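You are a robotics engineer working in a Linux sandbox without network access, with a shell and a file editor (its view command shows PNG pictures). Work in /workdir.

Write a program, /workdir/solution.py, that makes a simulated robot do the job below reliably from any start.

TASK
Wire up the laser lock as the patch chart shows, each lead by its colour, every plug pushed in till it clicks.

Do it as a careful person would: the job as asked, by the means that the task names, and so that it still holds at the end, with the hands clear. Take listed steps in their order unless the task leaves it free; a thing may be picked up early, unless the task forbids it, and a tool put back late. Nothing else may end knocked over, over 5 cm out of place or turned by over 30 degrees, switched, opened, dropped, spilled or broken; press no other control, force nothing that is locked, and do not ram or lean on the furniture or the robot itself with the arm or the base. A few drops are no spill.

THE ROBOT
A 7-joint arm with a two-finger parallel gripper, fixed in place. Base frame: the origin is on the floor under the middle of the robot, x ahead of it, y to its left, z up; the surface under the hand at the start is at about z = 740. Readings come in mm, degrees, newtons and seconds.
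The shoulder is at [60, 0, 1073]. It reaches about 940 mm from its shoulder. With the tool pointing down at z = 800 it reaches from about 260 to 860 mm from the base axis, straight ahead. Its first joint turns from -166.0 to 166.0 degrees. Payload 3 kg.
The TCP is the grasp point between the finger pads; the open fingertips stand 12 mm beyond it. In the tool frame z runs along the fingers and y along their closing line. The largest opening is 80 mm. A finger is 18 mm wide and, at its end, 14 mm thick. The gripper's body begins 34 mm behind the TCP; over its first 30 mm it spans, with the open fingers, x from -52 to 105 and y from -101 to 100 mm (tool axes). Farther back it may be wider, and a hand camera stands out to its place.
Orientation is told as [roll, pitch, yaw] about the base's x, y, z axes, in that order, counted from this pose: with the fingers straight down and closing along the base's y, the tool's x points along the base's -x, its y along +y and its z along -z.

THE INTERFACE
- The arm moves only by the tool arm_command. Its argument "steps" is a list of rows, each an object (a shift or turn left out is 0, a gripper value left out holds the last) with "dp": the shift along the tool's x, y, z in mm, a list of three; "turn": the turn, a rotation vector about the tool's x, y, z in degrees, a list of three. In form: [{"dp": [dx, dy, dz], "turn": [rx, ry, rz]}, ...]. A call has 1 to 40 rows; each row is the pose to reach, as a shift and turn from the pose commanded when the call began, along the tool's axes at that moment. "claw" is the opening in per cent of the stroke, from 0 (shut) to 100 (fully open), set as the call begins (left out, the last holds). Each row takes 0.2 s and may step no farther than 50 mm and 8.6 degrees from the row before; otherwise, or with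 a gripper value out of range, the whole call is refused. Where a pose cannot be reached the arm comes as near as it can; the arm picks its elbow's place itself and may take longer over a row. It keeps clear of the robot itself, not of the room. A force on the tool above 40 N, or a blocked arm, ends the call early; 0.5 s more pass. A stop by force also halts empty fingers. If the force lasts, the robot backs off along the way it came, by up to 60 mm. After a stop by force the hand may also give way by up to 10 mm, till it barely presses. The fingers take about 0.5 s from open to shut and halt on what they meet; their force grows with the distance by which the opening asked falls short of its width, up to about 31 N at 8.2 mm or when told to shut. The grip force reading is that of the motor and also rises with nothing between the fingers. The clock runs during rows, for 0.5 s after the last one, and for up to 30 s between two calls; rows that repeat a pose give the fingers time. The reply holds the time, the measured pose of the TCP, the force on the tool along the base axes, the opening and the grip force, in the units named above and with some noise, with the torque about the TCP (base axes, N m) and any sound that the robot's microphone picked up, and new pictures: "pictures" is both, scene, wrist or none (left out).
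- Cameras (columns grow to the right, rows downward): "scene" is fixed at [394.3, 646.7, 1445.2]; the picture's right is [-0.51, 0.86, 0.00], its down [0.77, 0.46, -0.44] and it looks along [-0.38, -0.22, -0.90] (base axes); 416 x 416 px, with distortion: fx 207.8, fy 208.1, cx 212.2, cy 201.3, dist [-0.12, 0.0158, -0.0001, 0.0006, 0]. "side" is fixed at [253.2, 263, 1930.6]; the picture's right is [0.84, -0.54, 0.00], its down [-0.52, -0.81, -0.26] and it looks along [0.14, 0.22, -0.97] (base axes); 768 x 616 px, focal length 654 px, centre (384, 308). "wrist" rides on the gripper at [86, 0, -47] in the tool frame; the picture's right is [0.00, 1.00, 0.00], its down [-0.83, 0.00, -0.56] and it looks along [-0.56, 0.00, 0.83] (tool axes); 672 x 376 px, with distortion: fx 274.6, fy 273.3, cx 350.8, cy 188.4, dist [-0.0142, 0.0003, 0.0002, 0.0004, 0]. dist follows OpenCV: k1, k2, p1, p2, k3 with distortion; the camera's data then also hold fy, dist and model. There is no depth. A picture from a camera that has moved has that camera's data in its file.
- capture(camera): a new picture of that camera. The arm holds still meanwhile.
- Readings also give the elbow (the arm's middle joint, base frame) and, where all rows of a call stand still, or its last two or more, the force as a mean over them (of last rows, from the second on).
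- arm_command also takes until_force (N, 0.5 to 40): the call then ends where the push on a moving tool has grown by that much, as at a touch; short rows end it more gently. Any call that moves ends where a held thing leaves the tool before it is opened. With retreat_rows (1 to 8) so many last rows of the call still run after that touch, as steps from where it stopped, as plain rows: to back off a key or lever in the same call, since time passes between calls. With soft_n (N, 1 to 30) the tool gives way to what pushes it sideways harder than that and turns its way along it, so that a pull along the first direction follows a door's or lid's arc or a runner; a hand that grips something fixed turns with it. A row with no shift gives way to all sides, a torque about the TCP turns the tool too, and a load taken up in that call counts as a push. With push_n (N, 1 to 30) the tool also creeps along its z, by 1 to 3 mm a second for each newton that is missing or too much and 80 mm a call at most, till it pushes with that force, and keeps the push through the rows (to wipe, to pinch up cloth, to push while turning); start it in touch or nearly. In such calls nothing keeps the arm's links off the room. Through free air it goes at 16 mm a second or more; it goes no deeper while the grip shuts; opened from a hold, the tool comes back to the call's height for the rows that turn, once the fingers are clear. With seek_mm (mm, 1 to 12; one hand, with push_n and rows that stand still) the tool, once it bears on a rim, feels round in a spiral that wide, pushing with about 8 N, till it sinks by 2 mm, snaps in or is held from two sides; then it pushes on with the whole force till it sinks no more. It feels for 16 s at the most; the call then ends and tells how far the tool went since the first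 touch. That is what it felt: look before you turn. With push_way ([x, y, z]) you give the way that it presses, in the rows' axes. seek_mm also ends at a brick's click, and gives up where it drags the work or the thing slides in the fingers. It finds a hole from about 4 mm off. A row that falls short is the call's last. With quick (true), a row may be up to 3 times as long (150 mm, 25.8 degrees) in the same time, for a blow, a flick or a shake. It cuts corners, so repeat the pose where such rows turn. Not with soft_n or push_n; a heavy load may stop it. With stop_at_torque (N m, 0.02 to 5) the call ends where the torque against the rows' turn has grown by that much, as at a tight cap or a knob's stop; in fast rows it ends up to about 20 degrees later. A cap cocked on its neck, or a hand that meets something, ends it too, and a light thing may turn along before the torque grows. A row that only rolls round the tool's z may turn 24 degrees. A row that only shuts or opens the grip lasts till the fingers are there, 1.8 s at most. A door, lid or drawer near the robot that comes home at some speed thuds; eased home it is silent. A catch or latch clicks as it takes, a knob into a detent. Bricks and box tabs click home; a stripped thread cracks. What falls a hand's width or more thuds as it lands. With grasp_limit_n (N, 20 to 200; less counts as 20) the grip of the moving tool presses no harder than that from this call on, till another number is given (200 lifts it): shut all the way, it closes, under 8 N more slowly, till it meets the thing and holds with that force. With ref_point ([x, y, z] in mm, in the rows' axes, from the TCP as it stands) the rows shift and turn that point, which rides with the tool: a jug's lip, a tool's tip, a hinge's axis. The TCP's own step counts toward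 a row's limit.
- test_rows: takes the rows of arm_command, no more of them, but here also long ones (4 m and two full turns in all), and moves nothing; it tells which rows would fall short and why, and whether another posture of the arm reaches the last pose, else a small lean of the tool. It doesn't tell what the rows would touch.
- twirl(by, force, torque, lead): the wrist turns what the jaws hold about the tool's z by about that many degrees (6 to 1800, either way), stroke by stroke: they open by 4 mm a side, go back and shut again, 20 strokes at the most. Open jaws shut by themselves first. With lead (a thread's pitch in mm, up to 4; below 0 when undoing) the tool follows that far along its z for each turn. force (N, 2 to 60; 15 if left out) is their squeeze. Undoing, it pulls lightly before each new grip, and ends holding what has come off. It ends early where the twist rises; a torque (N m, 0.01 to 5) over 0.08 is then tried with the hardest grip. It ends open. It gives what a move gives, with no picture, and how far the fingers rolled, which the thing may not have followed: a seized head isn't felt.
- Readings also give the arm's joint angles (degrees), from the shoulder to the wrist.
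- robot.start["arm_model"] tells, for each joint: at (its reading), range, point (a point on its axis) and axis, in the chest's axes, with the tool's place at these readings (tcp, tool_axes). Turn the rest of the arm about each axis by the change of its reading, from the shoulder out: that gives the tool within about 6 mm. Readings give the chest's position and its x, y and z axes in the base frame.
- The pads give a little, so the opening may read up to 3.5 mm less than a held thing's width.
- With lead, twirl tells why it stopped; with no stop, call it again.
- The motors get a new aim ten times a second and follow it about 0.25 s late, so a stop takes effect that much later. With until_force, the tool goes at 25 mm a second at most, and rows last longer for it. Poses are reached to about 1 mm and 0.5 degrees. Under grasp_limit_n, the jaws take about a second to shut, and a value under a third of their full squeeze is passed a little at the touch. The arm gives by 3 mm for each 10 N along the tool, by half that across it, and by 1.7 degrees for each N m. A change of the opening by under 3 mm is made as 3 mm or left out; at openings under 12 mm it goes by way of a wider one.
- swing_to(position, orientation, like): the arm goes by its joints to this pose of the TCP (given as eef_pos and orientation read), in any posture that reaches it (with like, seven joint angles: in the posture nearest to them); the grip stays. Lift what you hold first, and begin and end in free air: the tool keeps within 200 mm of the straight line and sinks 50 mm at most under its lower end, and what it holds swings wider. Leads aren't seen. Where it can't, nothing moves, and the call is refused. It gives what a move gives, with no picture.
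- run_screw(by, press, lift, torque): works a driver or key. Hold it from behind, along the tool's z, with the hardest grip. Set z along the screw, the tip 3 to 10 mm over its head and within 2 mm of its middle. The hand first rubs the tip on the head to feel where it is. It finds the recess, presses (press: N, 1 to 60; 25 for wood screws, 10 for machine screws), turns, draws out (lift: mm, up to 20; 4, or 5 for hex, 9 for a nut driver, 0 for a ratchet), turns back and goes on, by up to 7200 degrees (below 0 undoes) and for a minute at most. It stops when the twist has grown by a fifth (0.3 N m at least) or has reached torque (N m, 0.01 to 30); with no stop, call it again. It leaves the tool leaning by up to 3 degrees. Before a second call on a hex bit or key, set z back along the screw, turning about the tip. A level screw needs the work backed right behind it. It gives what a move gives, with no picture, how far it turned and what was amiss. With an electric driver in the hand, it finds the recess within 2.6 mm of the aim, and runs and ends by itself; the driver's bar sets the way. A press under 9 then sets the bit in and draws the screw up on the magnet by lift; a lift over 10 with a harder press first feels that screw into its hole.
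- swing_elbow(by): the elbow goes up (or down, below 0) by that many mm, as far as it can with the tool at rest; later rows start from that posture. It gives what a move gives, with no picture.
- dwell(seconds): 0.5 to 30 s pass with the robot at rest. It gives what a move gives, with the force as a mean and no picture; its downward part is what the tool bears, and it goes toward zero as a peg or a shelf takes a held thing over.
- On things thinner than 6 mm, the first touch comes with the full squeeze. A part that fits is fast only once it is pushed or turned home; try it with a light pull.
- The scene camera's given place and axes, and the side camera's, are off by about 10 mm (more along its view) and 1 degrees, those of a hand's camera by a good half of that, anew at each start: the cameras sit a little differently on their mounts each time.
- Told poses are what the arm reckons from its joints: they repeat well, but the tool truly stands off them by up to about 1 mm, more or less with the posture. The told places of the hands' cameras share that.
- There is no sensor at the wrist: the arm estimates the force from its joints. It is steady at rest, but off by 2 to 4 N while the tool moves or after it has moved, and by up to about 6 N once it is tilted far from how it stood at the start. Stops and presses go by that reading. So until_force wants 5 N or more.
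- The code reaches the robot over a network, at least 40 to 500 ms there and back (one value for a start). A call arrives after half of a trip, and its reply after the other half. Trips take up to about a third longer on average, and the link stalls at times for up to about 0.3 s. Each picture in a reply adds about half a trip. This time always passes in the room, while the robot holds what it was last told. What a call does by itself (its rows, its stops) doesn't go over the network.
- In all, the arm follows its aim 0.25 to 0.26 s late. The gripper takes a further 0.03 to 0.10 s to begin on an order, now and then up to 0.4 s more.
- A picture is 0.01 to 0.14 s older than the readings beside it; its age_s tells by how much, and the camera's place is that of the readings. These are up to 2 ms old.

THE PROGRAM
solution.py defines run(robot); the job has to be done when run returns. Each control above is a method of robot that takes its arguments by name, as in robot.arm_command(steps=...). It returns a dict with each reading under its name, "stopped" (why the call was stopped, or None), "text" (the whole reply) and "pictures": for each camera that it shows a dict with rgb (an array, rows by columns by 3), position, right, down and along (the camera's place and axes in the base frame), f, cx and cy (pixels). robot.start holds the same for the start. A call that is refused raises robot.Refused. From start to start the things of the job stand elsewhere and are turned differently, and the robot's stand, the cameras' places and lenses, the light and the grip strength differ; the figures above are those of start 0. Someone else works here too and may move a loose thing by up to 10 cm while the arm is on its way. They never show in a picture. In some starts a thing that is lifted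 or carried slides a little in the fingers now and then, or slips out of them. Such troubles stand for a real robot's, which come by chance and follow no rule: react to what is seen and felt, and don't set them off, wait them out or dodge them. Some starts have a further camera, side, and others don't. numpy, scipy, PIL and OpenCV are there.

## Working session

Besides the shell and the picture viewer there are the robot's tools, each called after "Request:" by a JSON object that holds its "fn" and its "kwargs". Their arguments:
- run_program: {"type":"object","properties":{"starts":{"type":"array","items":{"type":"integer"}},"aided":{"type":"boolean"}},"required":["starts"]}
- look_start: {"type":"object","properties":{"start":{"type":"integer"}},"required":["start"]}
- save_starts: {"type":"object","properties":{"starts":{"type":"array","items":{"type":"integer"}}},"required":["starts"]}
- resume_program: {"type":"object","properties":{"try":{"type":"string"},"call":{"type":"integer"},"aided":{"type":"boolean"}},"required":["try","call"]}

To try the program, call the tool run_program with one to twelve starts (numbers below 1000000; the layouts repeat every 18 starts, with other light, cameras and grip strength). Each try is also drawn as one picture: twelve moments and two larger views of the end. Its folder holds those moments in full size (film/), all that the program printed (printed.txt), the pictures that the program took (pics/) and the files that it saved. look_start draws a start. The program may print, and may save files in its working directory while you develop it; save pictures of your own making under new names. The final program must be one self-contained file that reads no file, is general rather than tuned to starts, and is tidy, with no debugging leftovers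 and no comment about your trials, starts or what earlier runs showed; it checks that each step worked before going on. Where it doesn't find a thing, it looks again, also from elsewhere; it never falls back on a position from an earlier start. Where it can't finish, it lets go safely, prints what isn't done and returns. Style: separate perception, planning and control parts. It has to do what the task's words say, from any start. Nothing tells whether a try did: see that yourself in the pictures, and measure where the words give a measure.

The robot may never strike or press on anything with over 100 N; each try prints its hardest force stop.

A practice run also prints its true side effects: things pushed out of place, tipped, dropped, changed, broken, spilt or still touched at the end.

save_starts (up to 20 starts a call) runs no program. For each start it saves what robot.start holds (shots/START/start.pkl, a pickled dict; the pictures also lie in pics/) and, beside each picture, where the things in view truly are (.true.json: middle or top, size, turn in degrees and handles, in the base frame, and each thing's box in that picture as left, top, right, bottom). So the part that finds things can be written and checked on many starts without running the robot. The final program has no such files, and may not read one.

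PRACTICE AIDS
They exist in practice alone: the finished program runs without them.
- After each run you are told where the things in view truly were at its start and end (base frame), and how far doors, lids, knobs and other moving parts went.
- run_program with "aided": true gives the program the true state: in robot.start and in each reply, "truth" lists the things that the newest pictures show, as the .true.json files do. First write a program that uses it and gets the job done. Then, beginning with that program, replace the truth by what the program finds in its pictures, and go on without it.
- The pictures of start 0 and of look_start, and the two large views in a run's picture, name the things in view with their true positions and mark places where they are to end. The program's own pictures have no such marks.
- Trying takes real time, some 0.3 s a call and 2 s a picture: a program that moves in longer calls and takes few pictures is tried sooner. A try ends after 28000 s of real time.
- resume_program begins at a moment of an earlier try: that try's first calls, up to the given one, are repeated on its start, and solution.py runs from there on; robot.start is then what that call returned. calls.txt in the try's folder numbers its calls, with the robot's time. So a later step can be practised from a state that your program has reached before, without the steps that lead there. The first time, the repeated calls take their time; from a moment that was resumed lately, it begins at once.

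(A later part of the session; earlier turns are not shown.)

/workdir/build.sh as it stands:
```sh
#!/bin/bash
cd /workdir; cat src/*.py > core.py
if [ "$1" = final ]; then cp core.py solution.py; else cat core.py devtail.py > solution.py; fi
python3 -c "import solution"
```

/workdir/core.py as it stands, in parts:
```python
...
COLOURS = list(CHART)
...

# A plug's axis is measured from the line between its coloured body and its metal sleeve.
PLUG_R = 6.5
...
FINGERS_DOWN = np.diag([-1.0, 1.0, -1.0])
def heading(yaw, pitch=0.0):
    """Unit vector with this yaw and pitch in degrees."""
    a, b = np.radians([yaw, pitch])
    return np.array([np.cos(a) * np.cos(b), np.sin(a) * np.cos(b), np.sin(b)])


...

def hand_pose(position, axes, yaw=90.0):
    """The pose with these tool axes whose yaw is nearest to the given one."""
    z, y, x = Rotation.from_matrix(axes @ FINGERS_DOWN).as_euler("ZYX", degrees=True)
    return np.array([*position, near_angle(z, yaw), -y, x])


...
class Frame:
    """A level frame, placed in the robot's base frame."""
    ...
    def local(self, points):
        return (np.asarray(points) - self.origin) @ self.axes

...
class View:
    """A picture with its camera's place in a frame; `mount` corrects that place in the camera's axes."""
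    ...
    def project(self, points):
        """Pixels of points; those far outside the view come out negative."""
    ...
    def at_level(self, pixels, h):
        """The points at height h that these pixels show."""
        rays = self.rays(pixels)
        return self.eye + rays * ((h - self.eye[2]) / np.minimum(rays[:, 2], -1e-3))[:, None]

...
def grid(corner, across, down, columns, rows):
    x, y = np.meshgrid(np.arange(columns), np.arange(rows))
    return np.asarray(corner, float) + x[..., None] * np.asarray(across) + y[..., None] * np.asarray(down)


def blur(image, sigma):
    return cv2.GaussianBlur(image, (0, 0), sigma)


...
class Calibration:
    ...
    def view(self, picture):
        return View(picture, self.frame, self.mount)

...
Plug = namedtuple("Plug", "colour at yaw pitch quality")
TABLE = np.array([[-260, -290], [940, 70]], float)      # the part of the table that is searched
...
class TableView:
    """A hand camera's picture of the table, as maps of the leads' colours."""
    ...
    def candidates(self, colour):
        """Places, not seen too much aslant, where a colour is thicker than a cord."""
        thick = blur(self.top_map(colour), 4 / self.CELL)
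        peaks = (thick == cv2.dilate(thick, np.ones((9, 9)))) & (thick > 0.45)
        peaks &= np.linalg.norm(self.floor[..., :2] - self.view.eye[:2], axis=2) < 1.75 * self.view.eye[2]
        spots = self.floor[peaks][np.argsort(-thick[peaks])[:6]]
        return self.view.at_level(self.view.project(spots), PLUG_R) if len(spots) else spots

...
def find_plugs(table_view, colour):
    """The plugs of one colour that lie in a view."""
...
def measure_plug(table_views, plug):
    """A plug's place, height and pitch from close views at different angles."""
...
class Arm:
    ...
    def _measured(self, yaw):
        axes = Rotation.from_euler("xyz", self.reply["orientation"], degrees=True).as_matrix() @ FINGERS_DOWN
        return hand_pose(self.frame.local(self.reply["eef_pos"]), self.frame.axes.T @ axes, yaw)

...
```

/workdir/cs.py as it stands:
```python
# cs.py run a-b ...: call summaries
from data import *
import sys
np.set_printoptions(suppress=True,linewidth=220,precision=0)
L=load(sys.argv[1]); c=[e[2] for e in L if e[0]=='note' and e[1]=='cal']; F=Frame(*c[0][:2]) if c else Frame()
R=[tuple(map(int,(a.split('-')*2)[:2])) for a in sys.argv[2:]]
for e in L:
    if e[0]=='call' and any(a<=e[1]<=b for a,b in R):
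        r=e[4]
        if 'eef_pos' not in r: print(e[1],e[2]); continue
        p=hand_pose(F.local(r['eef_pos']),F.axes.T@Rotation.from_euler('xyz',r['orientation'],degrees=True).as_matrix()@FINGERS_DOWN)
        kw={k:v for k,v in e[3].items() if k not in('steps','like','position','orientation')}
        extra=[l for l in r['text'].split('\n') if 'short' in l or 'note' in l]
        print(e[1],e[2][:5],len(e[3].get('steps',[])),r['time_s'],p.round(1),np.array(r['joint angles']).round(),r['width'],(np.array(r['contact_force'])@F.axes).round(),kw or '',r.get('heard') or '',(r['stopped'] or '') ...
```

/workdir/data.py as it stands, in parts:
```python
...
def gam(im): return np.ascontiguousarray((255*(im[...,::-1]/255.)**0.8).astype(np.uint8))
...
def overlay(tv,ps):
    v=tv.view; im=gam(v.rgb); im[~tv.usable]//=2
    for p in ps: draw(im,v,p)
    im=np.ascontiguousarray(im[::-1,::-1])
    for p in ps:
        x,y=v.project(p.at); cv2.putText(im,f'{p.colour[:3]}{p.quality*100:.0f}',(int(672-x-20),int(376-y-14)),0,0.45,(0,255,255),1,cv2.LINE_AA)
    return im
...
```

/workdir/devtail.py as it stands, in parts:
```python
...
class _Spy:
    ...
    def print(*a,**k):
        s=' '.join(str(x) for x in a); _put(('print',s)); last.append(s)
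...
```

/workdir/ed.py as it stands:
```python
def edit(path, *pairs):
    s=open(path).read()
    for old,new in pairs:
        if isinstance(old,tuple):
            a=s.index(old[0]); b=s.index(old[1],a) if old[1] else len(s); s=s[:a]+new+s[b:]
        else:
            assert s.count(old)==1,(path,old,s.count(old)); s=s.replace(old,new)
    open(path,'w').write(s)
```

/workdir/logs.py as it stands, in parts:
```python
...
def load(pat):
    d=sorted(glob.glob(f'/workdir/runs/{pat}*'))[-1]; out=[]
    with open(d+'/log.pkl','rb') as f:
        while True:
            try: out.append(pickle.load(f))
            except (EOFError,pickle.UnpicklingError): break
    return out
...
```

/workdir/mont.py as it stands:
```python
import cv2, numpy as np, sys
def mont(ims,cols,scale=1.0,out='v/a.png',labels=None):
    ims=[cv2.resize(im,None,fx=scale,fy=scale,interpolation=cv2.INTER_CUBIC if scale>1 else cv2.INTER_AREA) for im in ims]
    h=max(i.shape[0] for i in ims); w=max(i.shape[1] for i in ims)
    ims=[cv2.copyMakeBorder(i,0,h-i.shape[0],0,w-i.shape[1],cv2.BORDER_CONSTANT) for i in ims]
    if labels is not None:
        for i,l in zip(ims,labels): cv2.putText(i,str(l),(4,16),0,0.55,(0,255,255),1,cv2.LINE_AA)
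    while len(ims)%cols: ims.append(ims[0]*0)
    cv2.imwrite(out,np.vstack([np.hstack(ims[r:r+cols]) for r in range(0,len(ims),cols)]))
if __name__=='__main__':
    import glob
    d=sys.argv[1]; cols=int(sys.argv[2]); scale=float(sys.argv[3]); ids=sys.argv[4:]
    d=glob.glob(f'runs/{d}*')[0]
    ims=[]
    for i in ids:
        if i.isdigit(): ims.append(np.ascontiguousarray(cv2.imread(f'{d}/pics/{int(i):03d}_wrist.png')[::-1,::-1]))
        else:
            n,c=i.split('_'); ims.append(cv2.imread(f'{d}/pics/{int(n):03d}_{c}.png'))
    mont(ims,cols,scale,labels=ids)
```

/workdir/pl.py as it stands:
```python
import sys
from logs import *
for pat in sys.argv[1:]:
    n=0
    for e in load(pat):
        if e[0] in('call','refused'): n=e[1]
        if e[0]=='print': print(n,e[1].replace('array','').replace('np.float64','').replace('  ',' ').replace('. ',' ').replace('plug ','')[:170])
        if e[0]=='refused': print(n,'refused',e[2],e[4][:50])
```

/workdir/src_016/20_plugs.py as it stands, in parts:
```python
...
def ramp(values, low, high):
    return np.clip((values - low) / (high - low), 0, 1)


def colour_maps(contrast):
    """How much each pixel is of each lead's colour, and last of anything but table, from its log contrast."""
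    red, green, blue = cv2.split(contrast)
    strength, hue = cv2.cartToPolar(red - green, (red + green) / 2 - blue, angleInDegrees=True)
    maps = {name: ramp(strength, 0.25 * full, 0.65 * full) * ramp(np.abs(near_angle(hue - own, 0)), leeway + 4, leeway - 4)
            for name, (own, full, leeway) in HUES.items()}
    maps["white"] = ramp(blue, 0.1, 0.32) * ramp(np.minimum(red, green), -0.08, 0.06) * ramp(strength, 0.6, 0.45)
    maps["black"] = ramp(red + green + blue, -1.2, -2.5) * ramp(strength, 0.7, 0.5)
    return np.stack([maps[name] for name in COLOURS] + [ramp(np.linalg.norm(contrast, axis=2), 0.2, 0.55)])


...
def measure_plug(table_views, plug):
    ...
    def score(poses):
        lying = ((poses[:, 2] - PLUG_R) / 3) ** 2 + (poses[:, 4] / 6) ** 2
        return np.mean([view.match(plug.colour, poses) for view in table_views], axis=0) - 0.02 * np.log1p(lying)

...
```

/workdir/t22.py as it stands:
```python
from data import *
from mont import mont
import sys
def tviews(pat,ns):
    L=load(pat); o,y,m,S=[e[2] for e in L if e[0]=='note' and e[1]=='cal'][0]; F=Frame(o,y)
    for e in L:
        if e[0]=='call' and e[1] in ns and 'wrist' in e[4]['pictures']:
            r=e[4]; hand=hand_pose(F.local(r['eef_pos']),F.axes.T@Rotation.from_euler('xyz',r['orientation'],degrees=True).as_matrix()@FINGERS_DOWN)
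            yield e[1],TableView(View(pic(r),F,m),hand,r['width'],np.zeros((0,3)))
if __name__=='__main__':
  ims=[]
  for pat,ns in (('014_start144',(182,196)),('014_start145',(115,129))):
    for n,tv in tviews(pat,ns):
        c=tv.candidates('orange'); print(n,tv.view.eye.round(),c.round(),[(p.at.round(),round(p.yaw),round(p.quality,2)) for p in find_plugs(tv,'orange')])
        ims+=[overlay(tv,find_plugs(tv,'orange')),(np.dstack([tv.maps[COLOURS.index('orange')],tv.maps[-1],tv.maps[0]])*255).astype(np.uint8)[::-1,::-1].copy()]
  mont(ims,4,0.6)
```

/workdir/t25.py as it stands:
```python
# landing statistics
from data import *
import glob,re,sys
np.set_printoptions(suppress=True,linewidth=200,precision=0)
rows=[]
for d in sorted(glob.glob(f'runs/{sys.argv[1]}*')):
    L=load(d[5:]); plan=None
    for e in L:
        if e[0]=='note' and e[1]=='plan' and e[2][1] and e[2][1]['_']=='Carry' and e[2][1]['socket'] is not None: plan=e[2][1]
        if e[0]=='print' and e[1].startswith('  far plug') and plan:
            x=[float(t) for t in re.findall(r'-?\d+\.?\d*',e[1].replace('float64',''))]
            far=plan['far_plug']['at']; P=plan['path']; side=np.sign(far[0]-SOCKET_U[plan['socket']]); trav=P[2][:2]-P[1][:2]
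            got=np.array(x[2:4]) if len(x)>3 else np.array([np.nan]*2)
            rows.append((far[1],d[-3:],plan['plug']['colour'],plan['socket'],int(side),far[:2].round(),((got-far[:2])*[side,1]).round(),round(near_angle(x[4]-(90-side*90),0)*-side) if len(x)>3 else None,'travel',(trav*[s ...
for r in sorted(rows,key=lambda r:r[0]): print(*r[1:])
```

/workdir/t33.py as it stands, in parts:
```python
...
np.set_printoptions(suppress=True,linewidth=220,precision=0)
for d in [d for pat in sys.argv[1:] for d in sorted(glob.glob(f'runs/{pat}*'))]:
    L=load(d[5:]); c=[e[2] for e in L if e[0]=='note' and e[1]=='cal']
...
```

```bash
cd /workdir && cat > t38.py <<'E'
from t22 import *
import sys
col=sys.argv[1]; ims=[]
for a in sys.argv[2:]:
    pat,ns=a.split(':')
    for n,tv in tviews(pat,[int(x) for x in ns.split(',')]):
        ps=find_plugs(tv,col); print(pat,n,tv.view.eye.round(),tv.candidates(col).round().tolist(),[(p.at.round().tolist(),round(p.yaw),round(p.quality,2)) for p in ps])
        ims+=[overlay(tv,ps),(np.dstack([tv.maps[COLOURS.index(col)],tv.maps[-1],tv.maps[COLOURS.index(col)]])*255).astype(np.uint8)[::-1,::-1].copy()]
mont(ims,4,0.7)
E
python3 cs.py 016_start155 172-173 186-187 | cut -c1-80;python3 cs.py 016_start149 113-114 142-145 177-180| cut -c1-150; python3 t38.py white 016_start155:173,187 016_start149:114,64,145,180
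```

```text
172 swing 0 366.1 [646. -50. 141.  87.  26.  -0.] [-65.  47.  15.  83.  16.  35.
173 arm_c 1 366.9 [646. -50. 140.  87.  26.  -0.] [-65.  47.  15.  83.  16.  35.
186 arm_c 3 394.1 [646. -50. 140.  88.  26.  -0.] [-65.  47.  15.  84.  16.  35.
187 arm_c 1 394.9 [646. -50. 139.  87.  26.  -0.] [-65.  47.  15.  84.  16.  35.
113 swing 0 254.0 [ 165. -209.  140.  190.   21.    0.] [  26.  -12.   -0.  164.   28.   42. -142.] 79.9 [-2. -0.  0.]    
114 arm_c 1 255.0 [ 165. -209.  140.  190.   21.    0.] [  26.  -12.   -0.  164.   28.   42. -142.] 79.9 [-2. -0.  0.] {'pictures': 'wrist'}   
142 arm_c 1 328.4 [ 486. -165.  140.    5.   21.   -0.] [ -0.  12.  -5. 140. -46.  15.  77.] 79.9 [0. 1. 1.] {'pictures': 'wrist'}   
143 test_rows
144 arm_c 1 330.8 [ 507. -164.  130.    0.   21.    0.] [ -4.  15.  -3. 136. -45.  16.  80.] 20.8 [-1. -0.  0.] {'claw': 26.25}   
145 arm_c 3 332.3 [ 507. -164.   58.    1.   21.   -0.] [  3.  27. -11. 132. -58.   9.  94.] 20.8 [-0.  1.  1.] {'pictures': 'wrist'}   
177 arm_c 1 406.1 [ 487. -185.  140.   38.   21.    0.] [ -7.  10.   0. 148.  -8.   1.   9.] 79.9 [1. 1. 1.] {'pictures': 'wrist'}   
178 test_rows
179 arm_c 1 408.4 [ 504. -172.  130.   39.   21.    0.] [ -8.  15.   2. 144.  -8.   0.   7.] 20.8 [ 0.  1. -0.] {'claw': 26.25}   
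180 arm_c 3 409.9 [ 506. -173.   58.   39.   21.    0.] [ -5.  27.  -2. 141.  -8.  -9.   8.] 20.8 [-0.  0.  1.] {'pictures': 'wrist'}   
016_start155 173 [ 636. -151.  142.] [[671.0, -41.0, 6.0]] [([661.0, -45.0, 6.0], 195, np.float64(0.65))]
016_start155 187 [ 635. -151.  141.] [[671.0, -43.0, 6.0]] [([661.0, -45.0, 6.0], 195, np.float64(0.63))]
016_start149 64 [ 629. -144.   63.] [[724.0, -150.0, 6.0]] []
016_start149 114 [ 250. -200.  145.] [[135.0, -214.0, 6.0]] [([147.0, -211.0, 6.0], 7, np.float64(0.77))]
016_start149 145 [ 421. -160.   63.] [[490.0, -194.0, 7.0], [454.0, -194.0, 6.0], [461.0, -160.0, 6.0]] [([475.0, -189.0, 7.0], 164, np.float64(0.53))]
016_start149 180 [ 436. -222.   63.] [[464.0, -177.0, 7.0]] []
```

View /workdir/v/a.png

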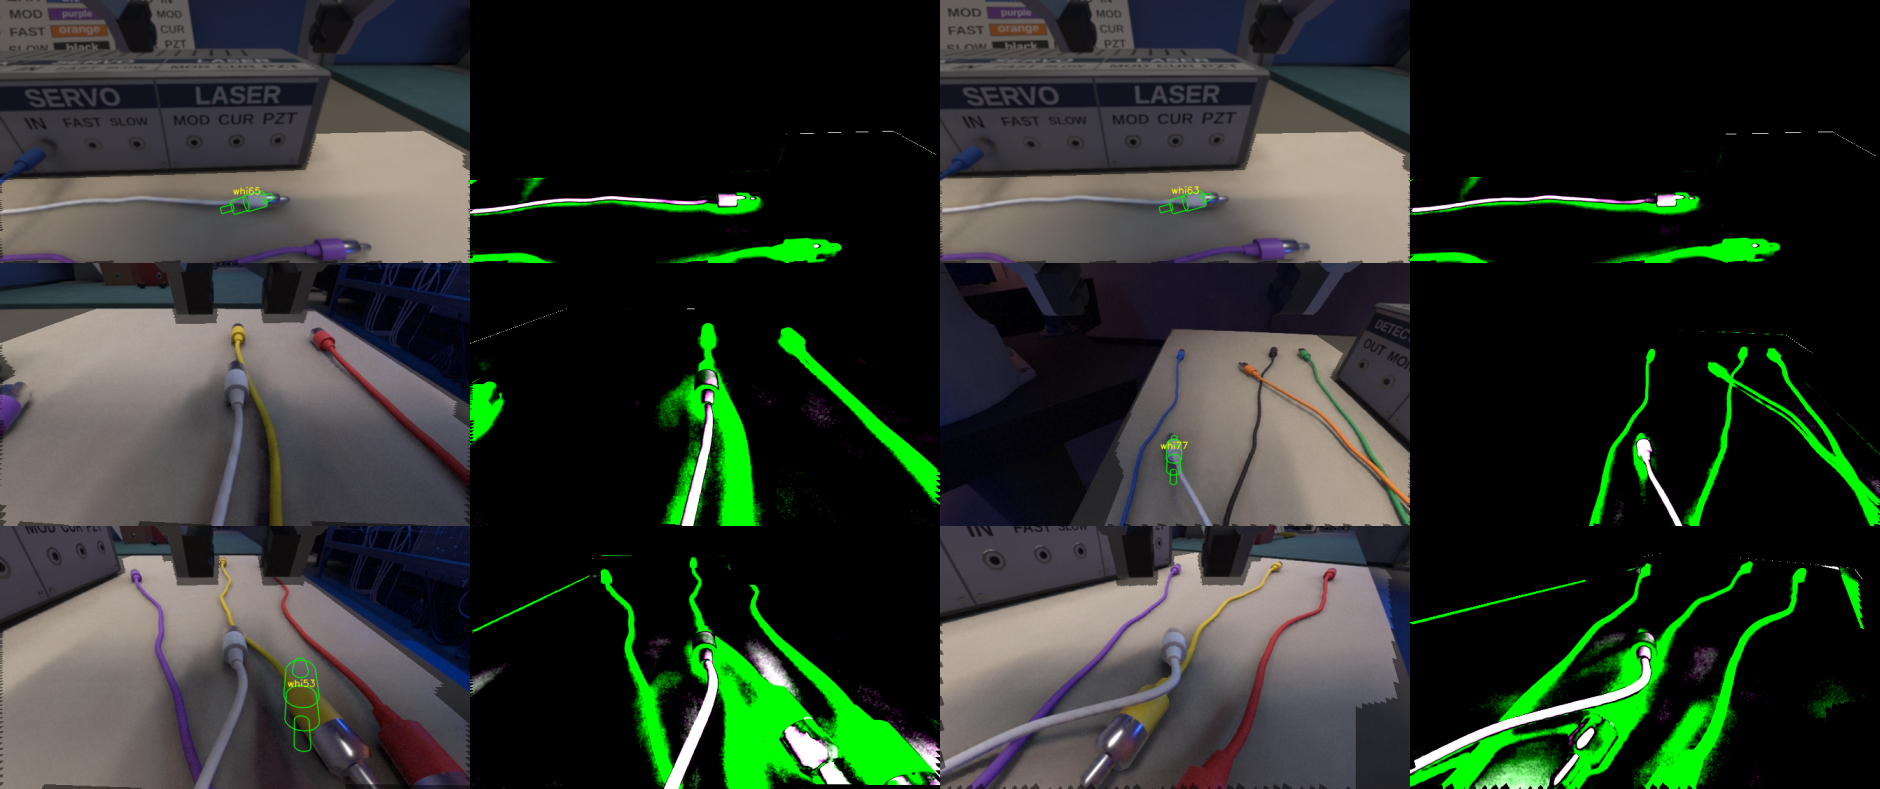

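```bash
cd /workdir && cat > t39.py <<'E'
# contrast channels round the white plug in hover views
from t22 import *
import glob,re,pickle
def contrast(tv):
    view=tv.view; height,width=view.rgb.shape[:2]
    coarse = grid([1.5, 1.5], [4, 0], [0, 4], width // 4, height // 4)
    cells = (view.at_level(coarse, 3)[:, :2] - TABLE[0]) / tv.CELL
    cells = cv2.resize(cells.reshape(coarse.shape).astype(np.float32), (width, height))
    return np.log(blur(view.rgb.astype(np.float32), 0.6) + 4)-cv2.remap(tv.ground, cells, None, cv2.INTER_LINEAR)
def samples(col,pats):
    out=[]
    for d in [d for pat in pats for d in sorted(glob.glob(f'runs/{pat}*'))]:
        L=load(d[5:]); ns=[]
        for e in L:
            if e[0]=='call' and 'wrist' in e[4]['pictures']: ns.append(e[1])
            if e[0]=='print' and e[1].startswith('  measured '+col):
                v=[float(x) for x in re.findall(r'-?\d+\.?\d*',e[1].replace('float64',''))]
                p=Plug(col,np.array(v[:3]),v[3],v[4],v[5]); out.append((d[5:],[tv for n,tv in tviews(d[5:],ns[-2:])],p))
    return out
if __name__=='__main__':
    S=samples('white',['016']); S=S[::2][:14]; ims=[]; lab=[]
    for name,tvs,p in S:
        for tv in tvs:
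            c=contrast(tv); x,y=tv.view.project(p.at).astype(int); r=45 if tv is tvs[1] else 30
            def crop(im): return cv2.resize(cv2.getRectSubPix(im,(2*r,2*r),(float(x),float(y)))[::-1,::-1].copy(),(150,150),interpolation=cv2.INTER_NEAREST)
            g=lambda a:cv2.applyColorMap(np.clip(a*255,0,255).astype(np.uint8),cv2.COLORMAP_JET)
            R,G,B=cv2.split(c)
            ims.append(np.hstack([crop(gam(tv.view.rgb)),crop(g((B-(R+G)/2)/0.5)),crop(g((R+G+B)/3/2+0.5))])); lab.append(f'{name[-3:]} {p.quality}')
    mont(ims,4,labels=lab)
E
python3 t39.py
```

```text
(no output)
```

View /workdir/v/a.png

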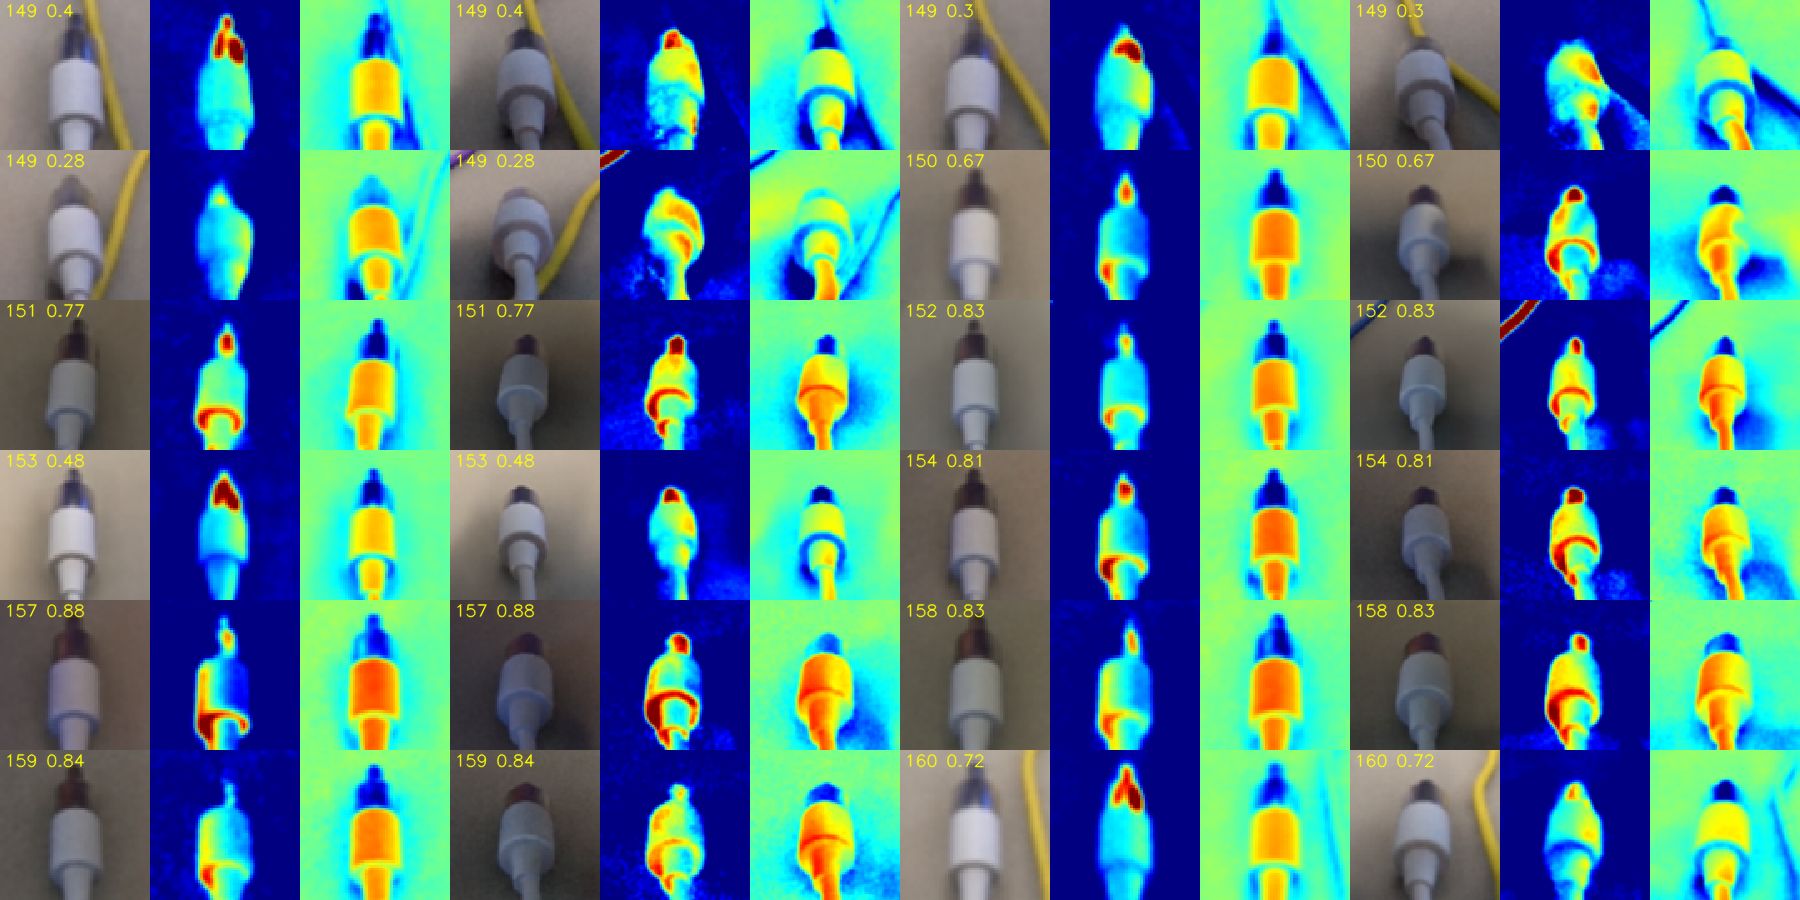

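```bash
cd /workdir && cat t24.py; cat > t40.py <<'E'
# measure_plug vs truth on logged picks (cached views)
from t22 import *
import core,glob,re,pickle,os,sys
from multiprocessing import Pool
def collect(d):
    L=load(d[5:]); c=[e[2] for e in L if e[0]=='note' and e[1]=='cal']
    if not c: return []
    o,y,m,S=c[0]; F=Frame(o,y); rs=[]; out=[]
    for e in L:
        if e[0]=='call' and 'wrist' in e[4]['pictures']: rs.append((e[1],e[4]))
        if e[0]=='print' and e[1].startswith('  measured '):
            col=e[1].split()[1]; v=[float(x) for x in re.findall(r'-?\d+\.?\d*',e[1].replace('float64',''))]
            p=Plug(col,np.array(v[:3]),v[3],v[4],v[5])
            T=[t for n,r in rs[-2:] for t in r.get('truth',[]) if t['name']==col+' plug' and np.linalg.norm(F.local(t['centre'])-p.at)<15]
            hp=lambda r:hand_pose(F.local(r['eef_pos']),F.axes.T@Rotation.from_euler('xyz',r['orientation'],degrees=True).as_matrix()@FINGERS_DOWN)
            over=min([r for n,r in rs[-7:-2] if hp(r)[2]>170] or [rs[-2][1]],key=lambda r:np.linalg.norm(F.local(r['pictures']['wrist']['position'])-p.at))
            if T: out.append((d[5:],rs[-1][0],p,F.local(T[-1]['centre']),T[-1].get('tilt',90),[(r['pictures']['wrist'],hp(r),r['width']) for r in (rs[-2][1],rs[-1][1],over)],(o,y,m)))
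    return out
def one(x):
    name,n,p,c,tilt,vs,(o,y,m)=x
    tvs=[TableView(View(pic({'pictures':{'wrist':w}}),Frame(o,y),m),h,op,[]) for w,h,op in vs]
    q=measure_plug(tvs,p._replace(at=np.r_[p.at[:2],6.5])); d=q.at-heading(q.yaw,q.pitch)-c
    return name[-3:],n,p.colour,round(d@heading(q.yaw),1),round(d@heading(q.yaw+90),1),round(d[2],1),round(q.pitch,1),tilt,round(q.quality,2)
if __name__=='__main__':
    if not os.path.exists('v/picks.pkl'):
        with Pool(4) as P: X=sum(P.map(collect,sorted(glob.glob('runs/016*')+glob.glob('runs/014*'))),[])
        pickle.dump(X,open('v/picks.pkl','wb'))
    X=pickle.load(open('v/picks.pkl','rb')); X=[x for x in X if len(sys.argv)<2 or x[2].colour in sys.argv[1:]]
    with Pool(4) as P: R=P.map(one,X)
    for col in COLOURS:
        A=np.array([r[3:] for r in R if r[2]==col],float)
        if len(A): print(col,len(A),'mean',A[:,:4].mean(0).round(2),'sd',A[:,:4].std(0).round(2),'q',np.percentile(A[:,5],[0,10,50]).round(2))
    for r in R:
        if abs(r[7]-90)>1 or abs(r[6])>2.5: print(*r)
E
nproc; python3 t40.py
```

```text
# compare detectors old/new against truth on logged pictures
from data import *
import core,old_core,glob,sys
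from collections import Counter
res={}
for d in sorted(glob.glob('runs/01[34]*')):
    L=load(d[5:]); c=[e[2] for e in L if e[0]=='note' and e[1]=='cal']
    if not c: continue
    o,y,m,S=c[0]; F=Frame(o,y); on=False;k=0
    for e in L:
        if e[0]=='note': on=True
        if not(on and e[0]=='call' and 'wrist' in e[4]['pictures'] and e[4]['width']>60): continue
        r=e[4]; hand=hand_pose(F.local(r['eef_pos']),F.axes.T@Rotation.from_euler('xyz',r['orientation'],degrees=True).as_matrix()@FINGERS_DOWN); k+=1
        if hand[2]>170 and k%3: continue
        T=[(t['name'].split()[0],F.local(t['centre'])) for t in r.get('truth',[]) if t['name'].endswith('plug')]
        v=View(pic(r),F,m); 
        for name,M in (('old',old_core),('new',core)):
            tv=M.TableView(v,hand,r['width'],S); 
            for col in {t[0] for t in T}:
                tt=[t[1] for t in T if t[0]==col and 0<t[1][2]<15 and v.shows(t[1],40) and np.linalg.norm(t[1][:2]-v.eye[:2])<1.4*v.eye[2] and tv.usable[tuple(v.project(t[1]).astype(int)[::-1])]]
                if not tt: continue
                ps=M.find_plugs(tv,col)
                for t in tt: res.setdefault((name,col,'hover' if hand[2]<170 else 'survey'),[]).append(max([p.quality for p in ps if np.linalg.norm(p.at-t)<8]+[0]))
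for k in sorted(res,key=lambda k:(k[2],k[1],k[0])): q=np.array(res[k]); print(k,len(q),'missed',(q==0).sum(),np.percentile(q[q>0],[5,50]).round(2))
2
red 32 mean [ 1.1   0.14 -0.77 -0.21] sd [0.58 0.5  0.7  0.67] q [0.7  0.82 0.9 ]
yellow 30 mean [ 0.74  0.14 -0.93  0.07] sd [0.54 0.55 0.59 0.68] q [0.77 0.82 0.88]
green 28 mean [ 1.21  0.27 -1.22 -0.3 ] sd [0.53 0.41 0.53 0.68] q [0.   0.72 0.87]
white 33 mean [ 1.22  0.25 -1.24 -0.76] sd [0.56 0.55 0.54 1.75] q [0.27 0.34 0.67]
blue 37 mean [ 1.26  0.12 -0.87 -0.19] sd [0.63 0.5  0.55 1.3 ] q [0.66 0.82 0.9 ]
149 82 white 1.7 -0.2 -0.9 -0.8 84 0.82
149 145 white 1.7 -0.3 -1.0 -1.4 84 0.3
149 180 white 1.8 0.2 -0.7 -6.3 78 0.28
149 215 white 0.6 -0.3 -0.9 -7.3 78 0.27
158 177 white 1.6 0.9 -0.9 2.8 90 0.75
160 112 blue 2.3 -0.1 -1.9 -6.3 68 0.7
```

```bash
cd /workdir && python3 - <<'E'
from ed import edit
edit('src/20_plugs.py',
('''    maps["white"] = ramp(blue, 0.1, 0.32) * ramp(np.minimum(red, green), -0.08, 0.06) * ramp(strength, 0.6, 0.45)
''','''    maps["white"] = (ramp(1.6 * blue - 0.3 * (red + green), 0.14, 0.38) * ramp(np.minimum(red, green), -0.3, -0.08)
                     * ramp(strength, 0.6, 0.45))
'''))
E
./build.sh; python3 t40.py white; sed -i 's/- 0.02 \* np.log1p(lying)/- 0.008 * np.log1p(lying)/' src/20_plugs.py; ./build.sh;  python3 t40.py
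```

```text
white 33 mean [ 1.24  0.31 -1.13 -0.95] sd [0.47 0.57 0.54 2.03] q [0.49 0.62 0.77]
149 82 white 1.6 -0.1 -0.8 -0.2 84 0.84
149 145 white 1.7 -0.2 -0.8 -1.6 84 0.58
149 180 white 1.5 0.1 -0.6 -9.1 78 0.49
149 215 white 1.5 0.0 -1.6 -7.1 78 0.52
158 177 white 1.7 0.7 -0.7 3.0 90 0.76
red 32 mean [ 1.12  0.13 -0.79 -0.28] sd [0.59 0.48 0.7  0.9 ] q [0.7  0.82 0.89]
yellow 30 mean [ 0.74  0.15 -0.92  0.12] sd [0.56 0.55 0.57 1.02] q [0.76 0.82 0.88]
green 28 mean [ 1.25  0.28 -1.27 -0.49] sd [0.55 0.4  0.54 1.25] q [0.   0.72 0.87]
white 33 mean [ 1.27  0.31 -1.15 -1.43] sd [0.51 0.57 0.58 2.43] q [0.5  0.62 0.77]
blue 37 mean [ 1.25  0.12 -0.9  -0.43] sd [0.63 0.5  0.59 1.84] q [0.66 0.82 0.9 ]
144 110 white 1.4 -0.2 -0.5 -3.3 90 0.73
146 296 white 0.6 -0.4 -0.7 -3.6 90 0.64
147 143 white 0.8 1.3 -1.4 -2.8 90 0.9
147 311 red 0.8 -0.4 0.2 -2.6 90 0.81
149 82 white 1.5 -0.1 -0.7 -0.5 84 0.84
149 145 white 1.4 -0.2 -0.7 -2.9 84 0.58
149 180 white 1.5 0.2 -0.5 -9.1 78 0.5
149 215 white 0.8 0.1 -0.8 -8.4 78 0.53
151 74 blue 0.5 0.2 0.1 -3.0 90 0.88
153 39 blue 3.2 0.5 -1.1 2.7 90 0.9
153 113 yellow -0.6 1.6 0.4 -2.7 90 0.76
154 72 blue 1.7 -0.5 -1.4 -3.6 90 0.85
156 197 blue 1.3 -0.6 -0.1 2.8 90 0.86
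156 489 green 1.1 1.1 -1.6 -4.8 90 0.87
158 177 white 1.9 0.8 -0.6 5.6 90 0.77
160 112 blue 2.3 -0.1 -2.3 -8.7 68 0.71
```

```bash
cd /workdir && sed -i 's/- 0.008 \* np.log1p(lying)/- 0.02 * np.log1p(lying)/' src/20_plugs.py; ./build.sh; python3 t25.py 016 | tail -32; for d in runs/01[346]*; do python3 pl.py ${d#runs/} | grep -h "slipped\|heard coming\|has moved\|not where" | sed "s/^/${d#runs/} /"; done
```

```text
150 orange 11 1 [ 797. -160.] [-21.   7.] -7 travel [876.  32.] -29
150 red 0 1 [ 273. -160.] [ -6. -44.] 26 travel [-294.   48.] -18
151 blue 7 1 [ 579. -160.] [ -3. -17.] 4 travel [631.  13.] -7
151 black 12 -1 [ 290. -160.] [ -49. -101.] 37 travel [-276.   13.] -159
151 orange 11 1 [ 796. -160.] [-4. -6.] 0 travel [856.  13.] -18
151 white 8 -1 [ 117. -160.] [2. 5.] -1 travel [508.  24.] 39
151 green 5 1 [ 499. -160.] [-31. -14.] -4 travel [487.  42.] -44
152 black 12 1 [ 836. -160.] [ -9. -30.] 12 travel [844.  48.] -34
152 purple 9 1 [ 703. -160.] [-19. -64.] 23 travel [127.  48.] 155
152 orange 11 1 [ 796. -160.] [ 5. -1.] 3 travel [615.  13.] -25
152 white 8 -1 [ 117. -160.] [ 2. -4.] 2 travel [94. 13.] -138
152 blue 10 -1 [ 210. -160.] [ -4. -17.] 6 travel [-247.   23.] -154
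153 yellow 1 1 [ 313. -160.] [-37. -83.] 27 travel [-328.   26.] 163
153 white 6 1 [ 539. -160.] [-19.   7.] -6 travel [-173.  108.] 157
153 purple 9 1 [ 703. -160.] [-12.  19.] -10 travel [ 8. 86.] 169
153 black 15 -1 [ 423. -160.] [-23. -62.] 25 travel [-498.   13.] -173
154 black 12 -1 [ 290. -160.] [ 2. -1.] 1 travel [-362.   13.] -148
154 white 8 -1 [ 117. -160.] [ 7. -5.] 5 travel [519.  29.] 32
155 blue 7 1 [ 579. -160.] [-14.  22.] -16 travel [627.   5.] -21
156 blue 10 -1 [ 210. -160.] [-15. -21.] 0 travel [-200.   34.] -155
157 orange 11 1 [ 796. -160.] [-11. -28.] 11 travel [810.  13.] -7
158 black 12 1 [ 836. -160.] [-3. 10.] -7 travel [784.  13.] -17
158 orange 11 1 [ 796. -160.] [-10. -25.] 6 travel [902.  48.] -36
159 black 12 -1 [ 290. -160.] [  1. -12.] 5 travel [205.  31.] 16
159 green 5 1 [ 499. -160.] [-2. 23.] -10 travel [579.  48.] -49
160 white 6 1 [ 539. -160.] [-3.  4.] -2 travel [218.  48.] -49
160 yellow 1 1 [ 313. -160.] [-30.   4.] -19 travel [-334.   33.] 159
154 purple 9 1 [ 711. -145.] [-0. -4.] 0 travel [391.  26.] -36
156 yellow 1 1 [ 321. -145.] [nan nan] None travel [-338.   29.] 162
159 yellow 1 1 [ 321. -145.] [-9.  0.] -9 travel [-372.   45.] 167
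160 red 4 -1 [ -95. -145.] [-17.  16.] -10 travel [728.  73.] 16
160 black 12 -1 [ 282. -145.] [-11. -21.] 6 travel [-235.   26.] -174
013_start126 87 trying again: the white has moved or is covered 170.9
013_start126 100 trying again: the white has moved or is covered 193.3
013_start129 142 trying again: the slipped or the carry was stopped: time_s: 289.4
013_start129 630 trying again: the black is not where it was 1323.4
014_start144 182 trying again: the orange is not where it was 413.2
014_start144 196 trying again: the orange is not where it was 436.7
014_start144 310 trying again: the slipped out of the fingers 686.3
014_start145 115 trying again: the orange is not where it was 241.6
014_start145 129 trying again: the orange is not where it was 265.3
014_start146 330 trying again: the purple is not where it was 774.8
014_start146 336 trying again: the purple is not where it was 785.8
016_start149 114 trying again: the white is not where it was 255.0
016_start149 120 trying again: the white is not where it was 269.2
016_start155 173 trying again: the white is not where it was 366.9
016_start155 187 trying again: the white is not where it was 394.9
```

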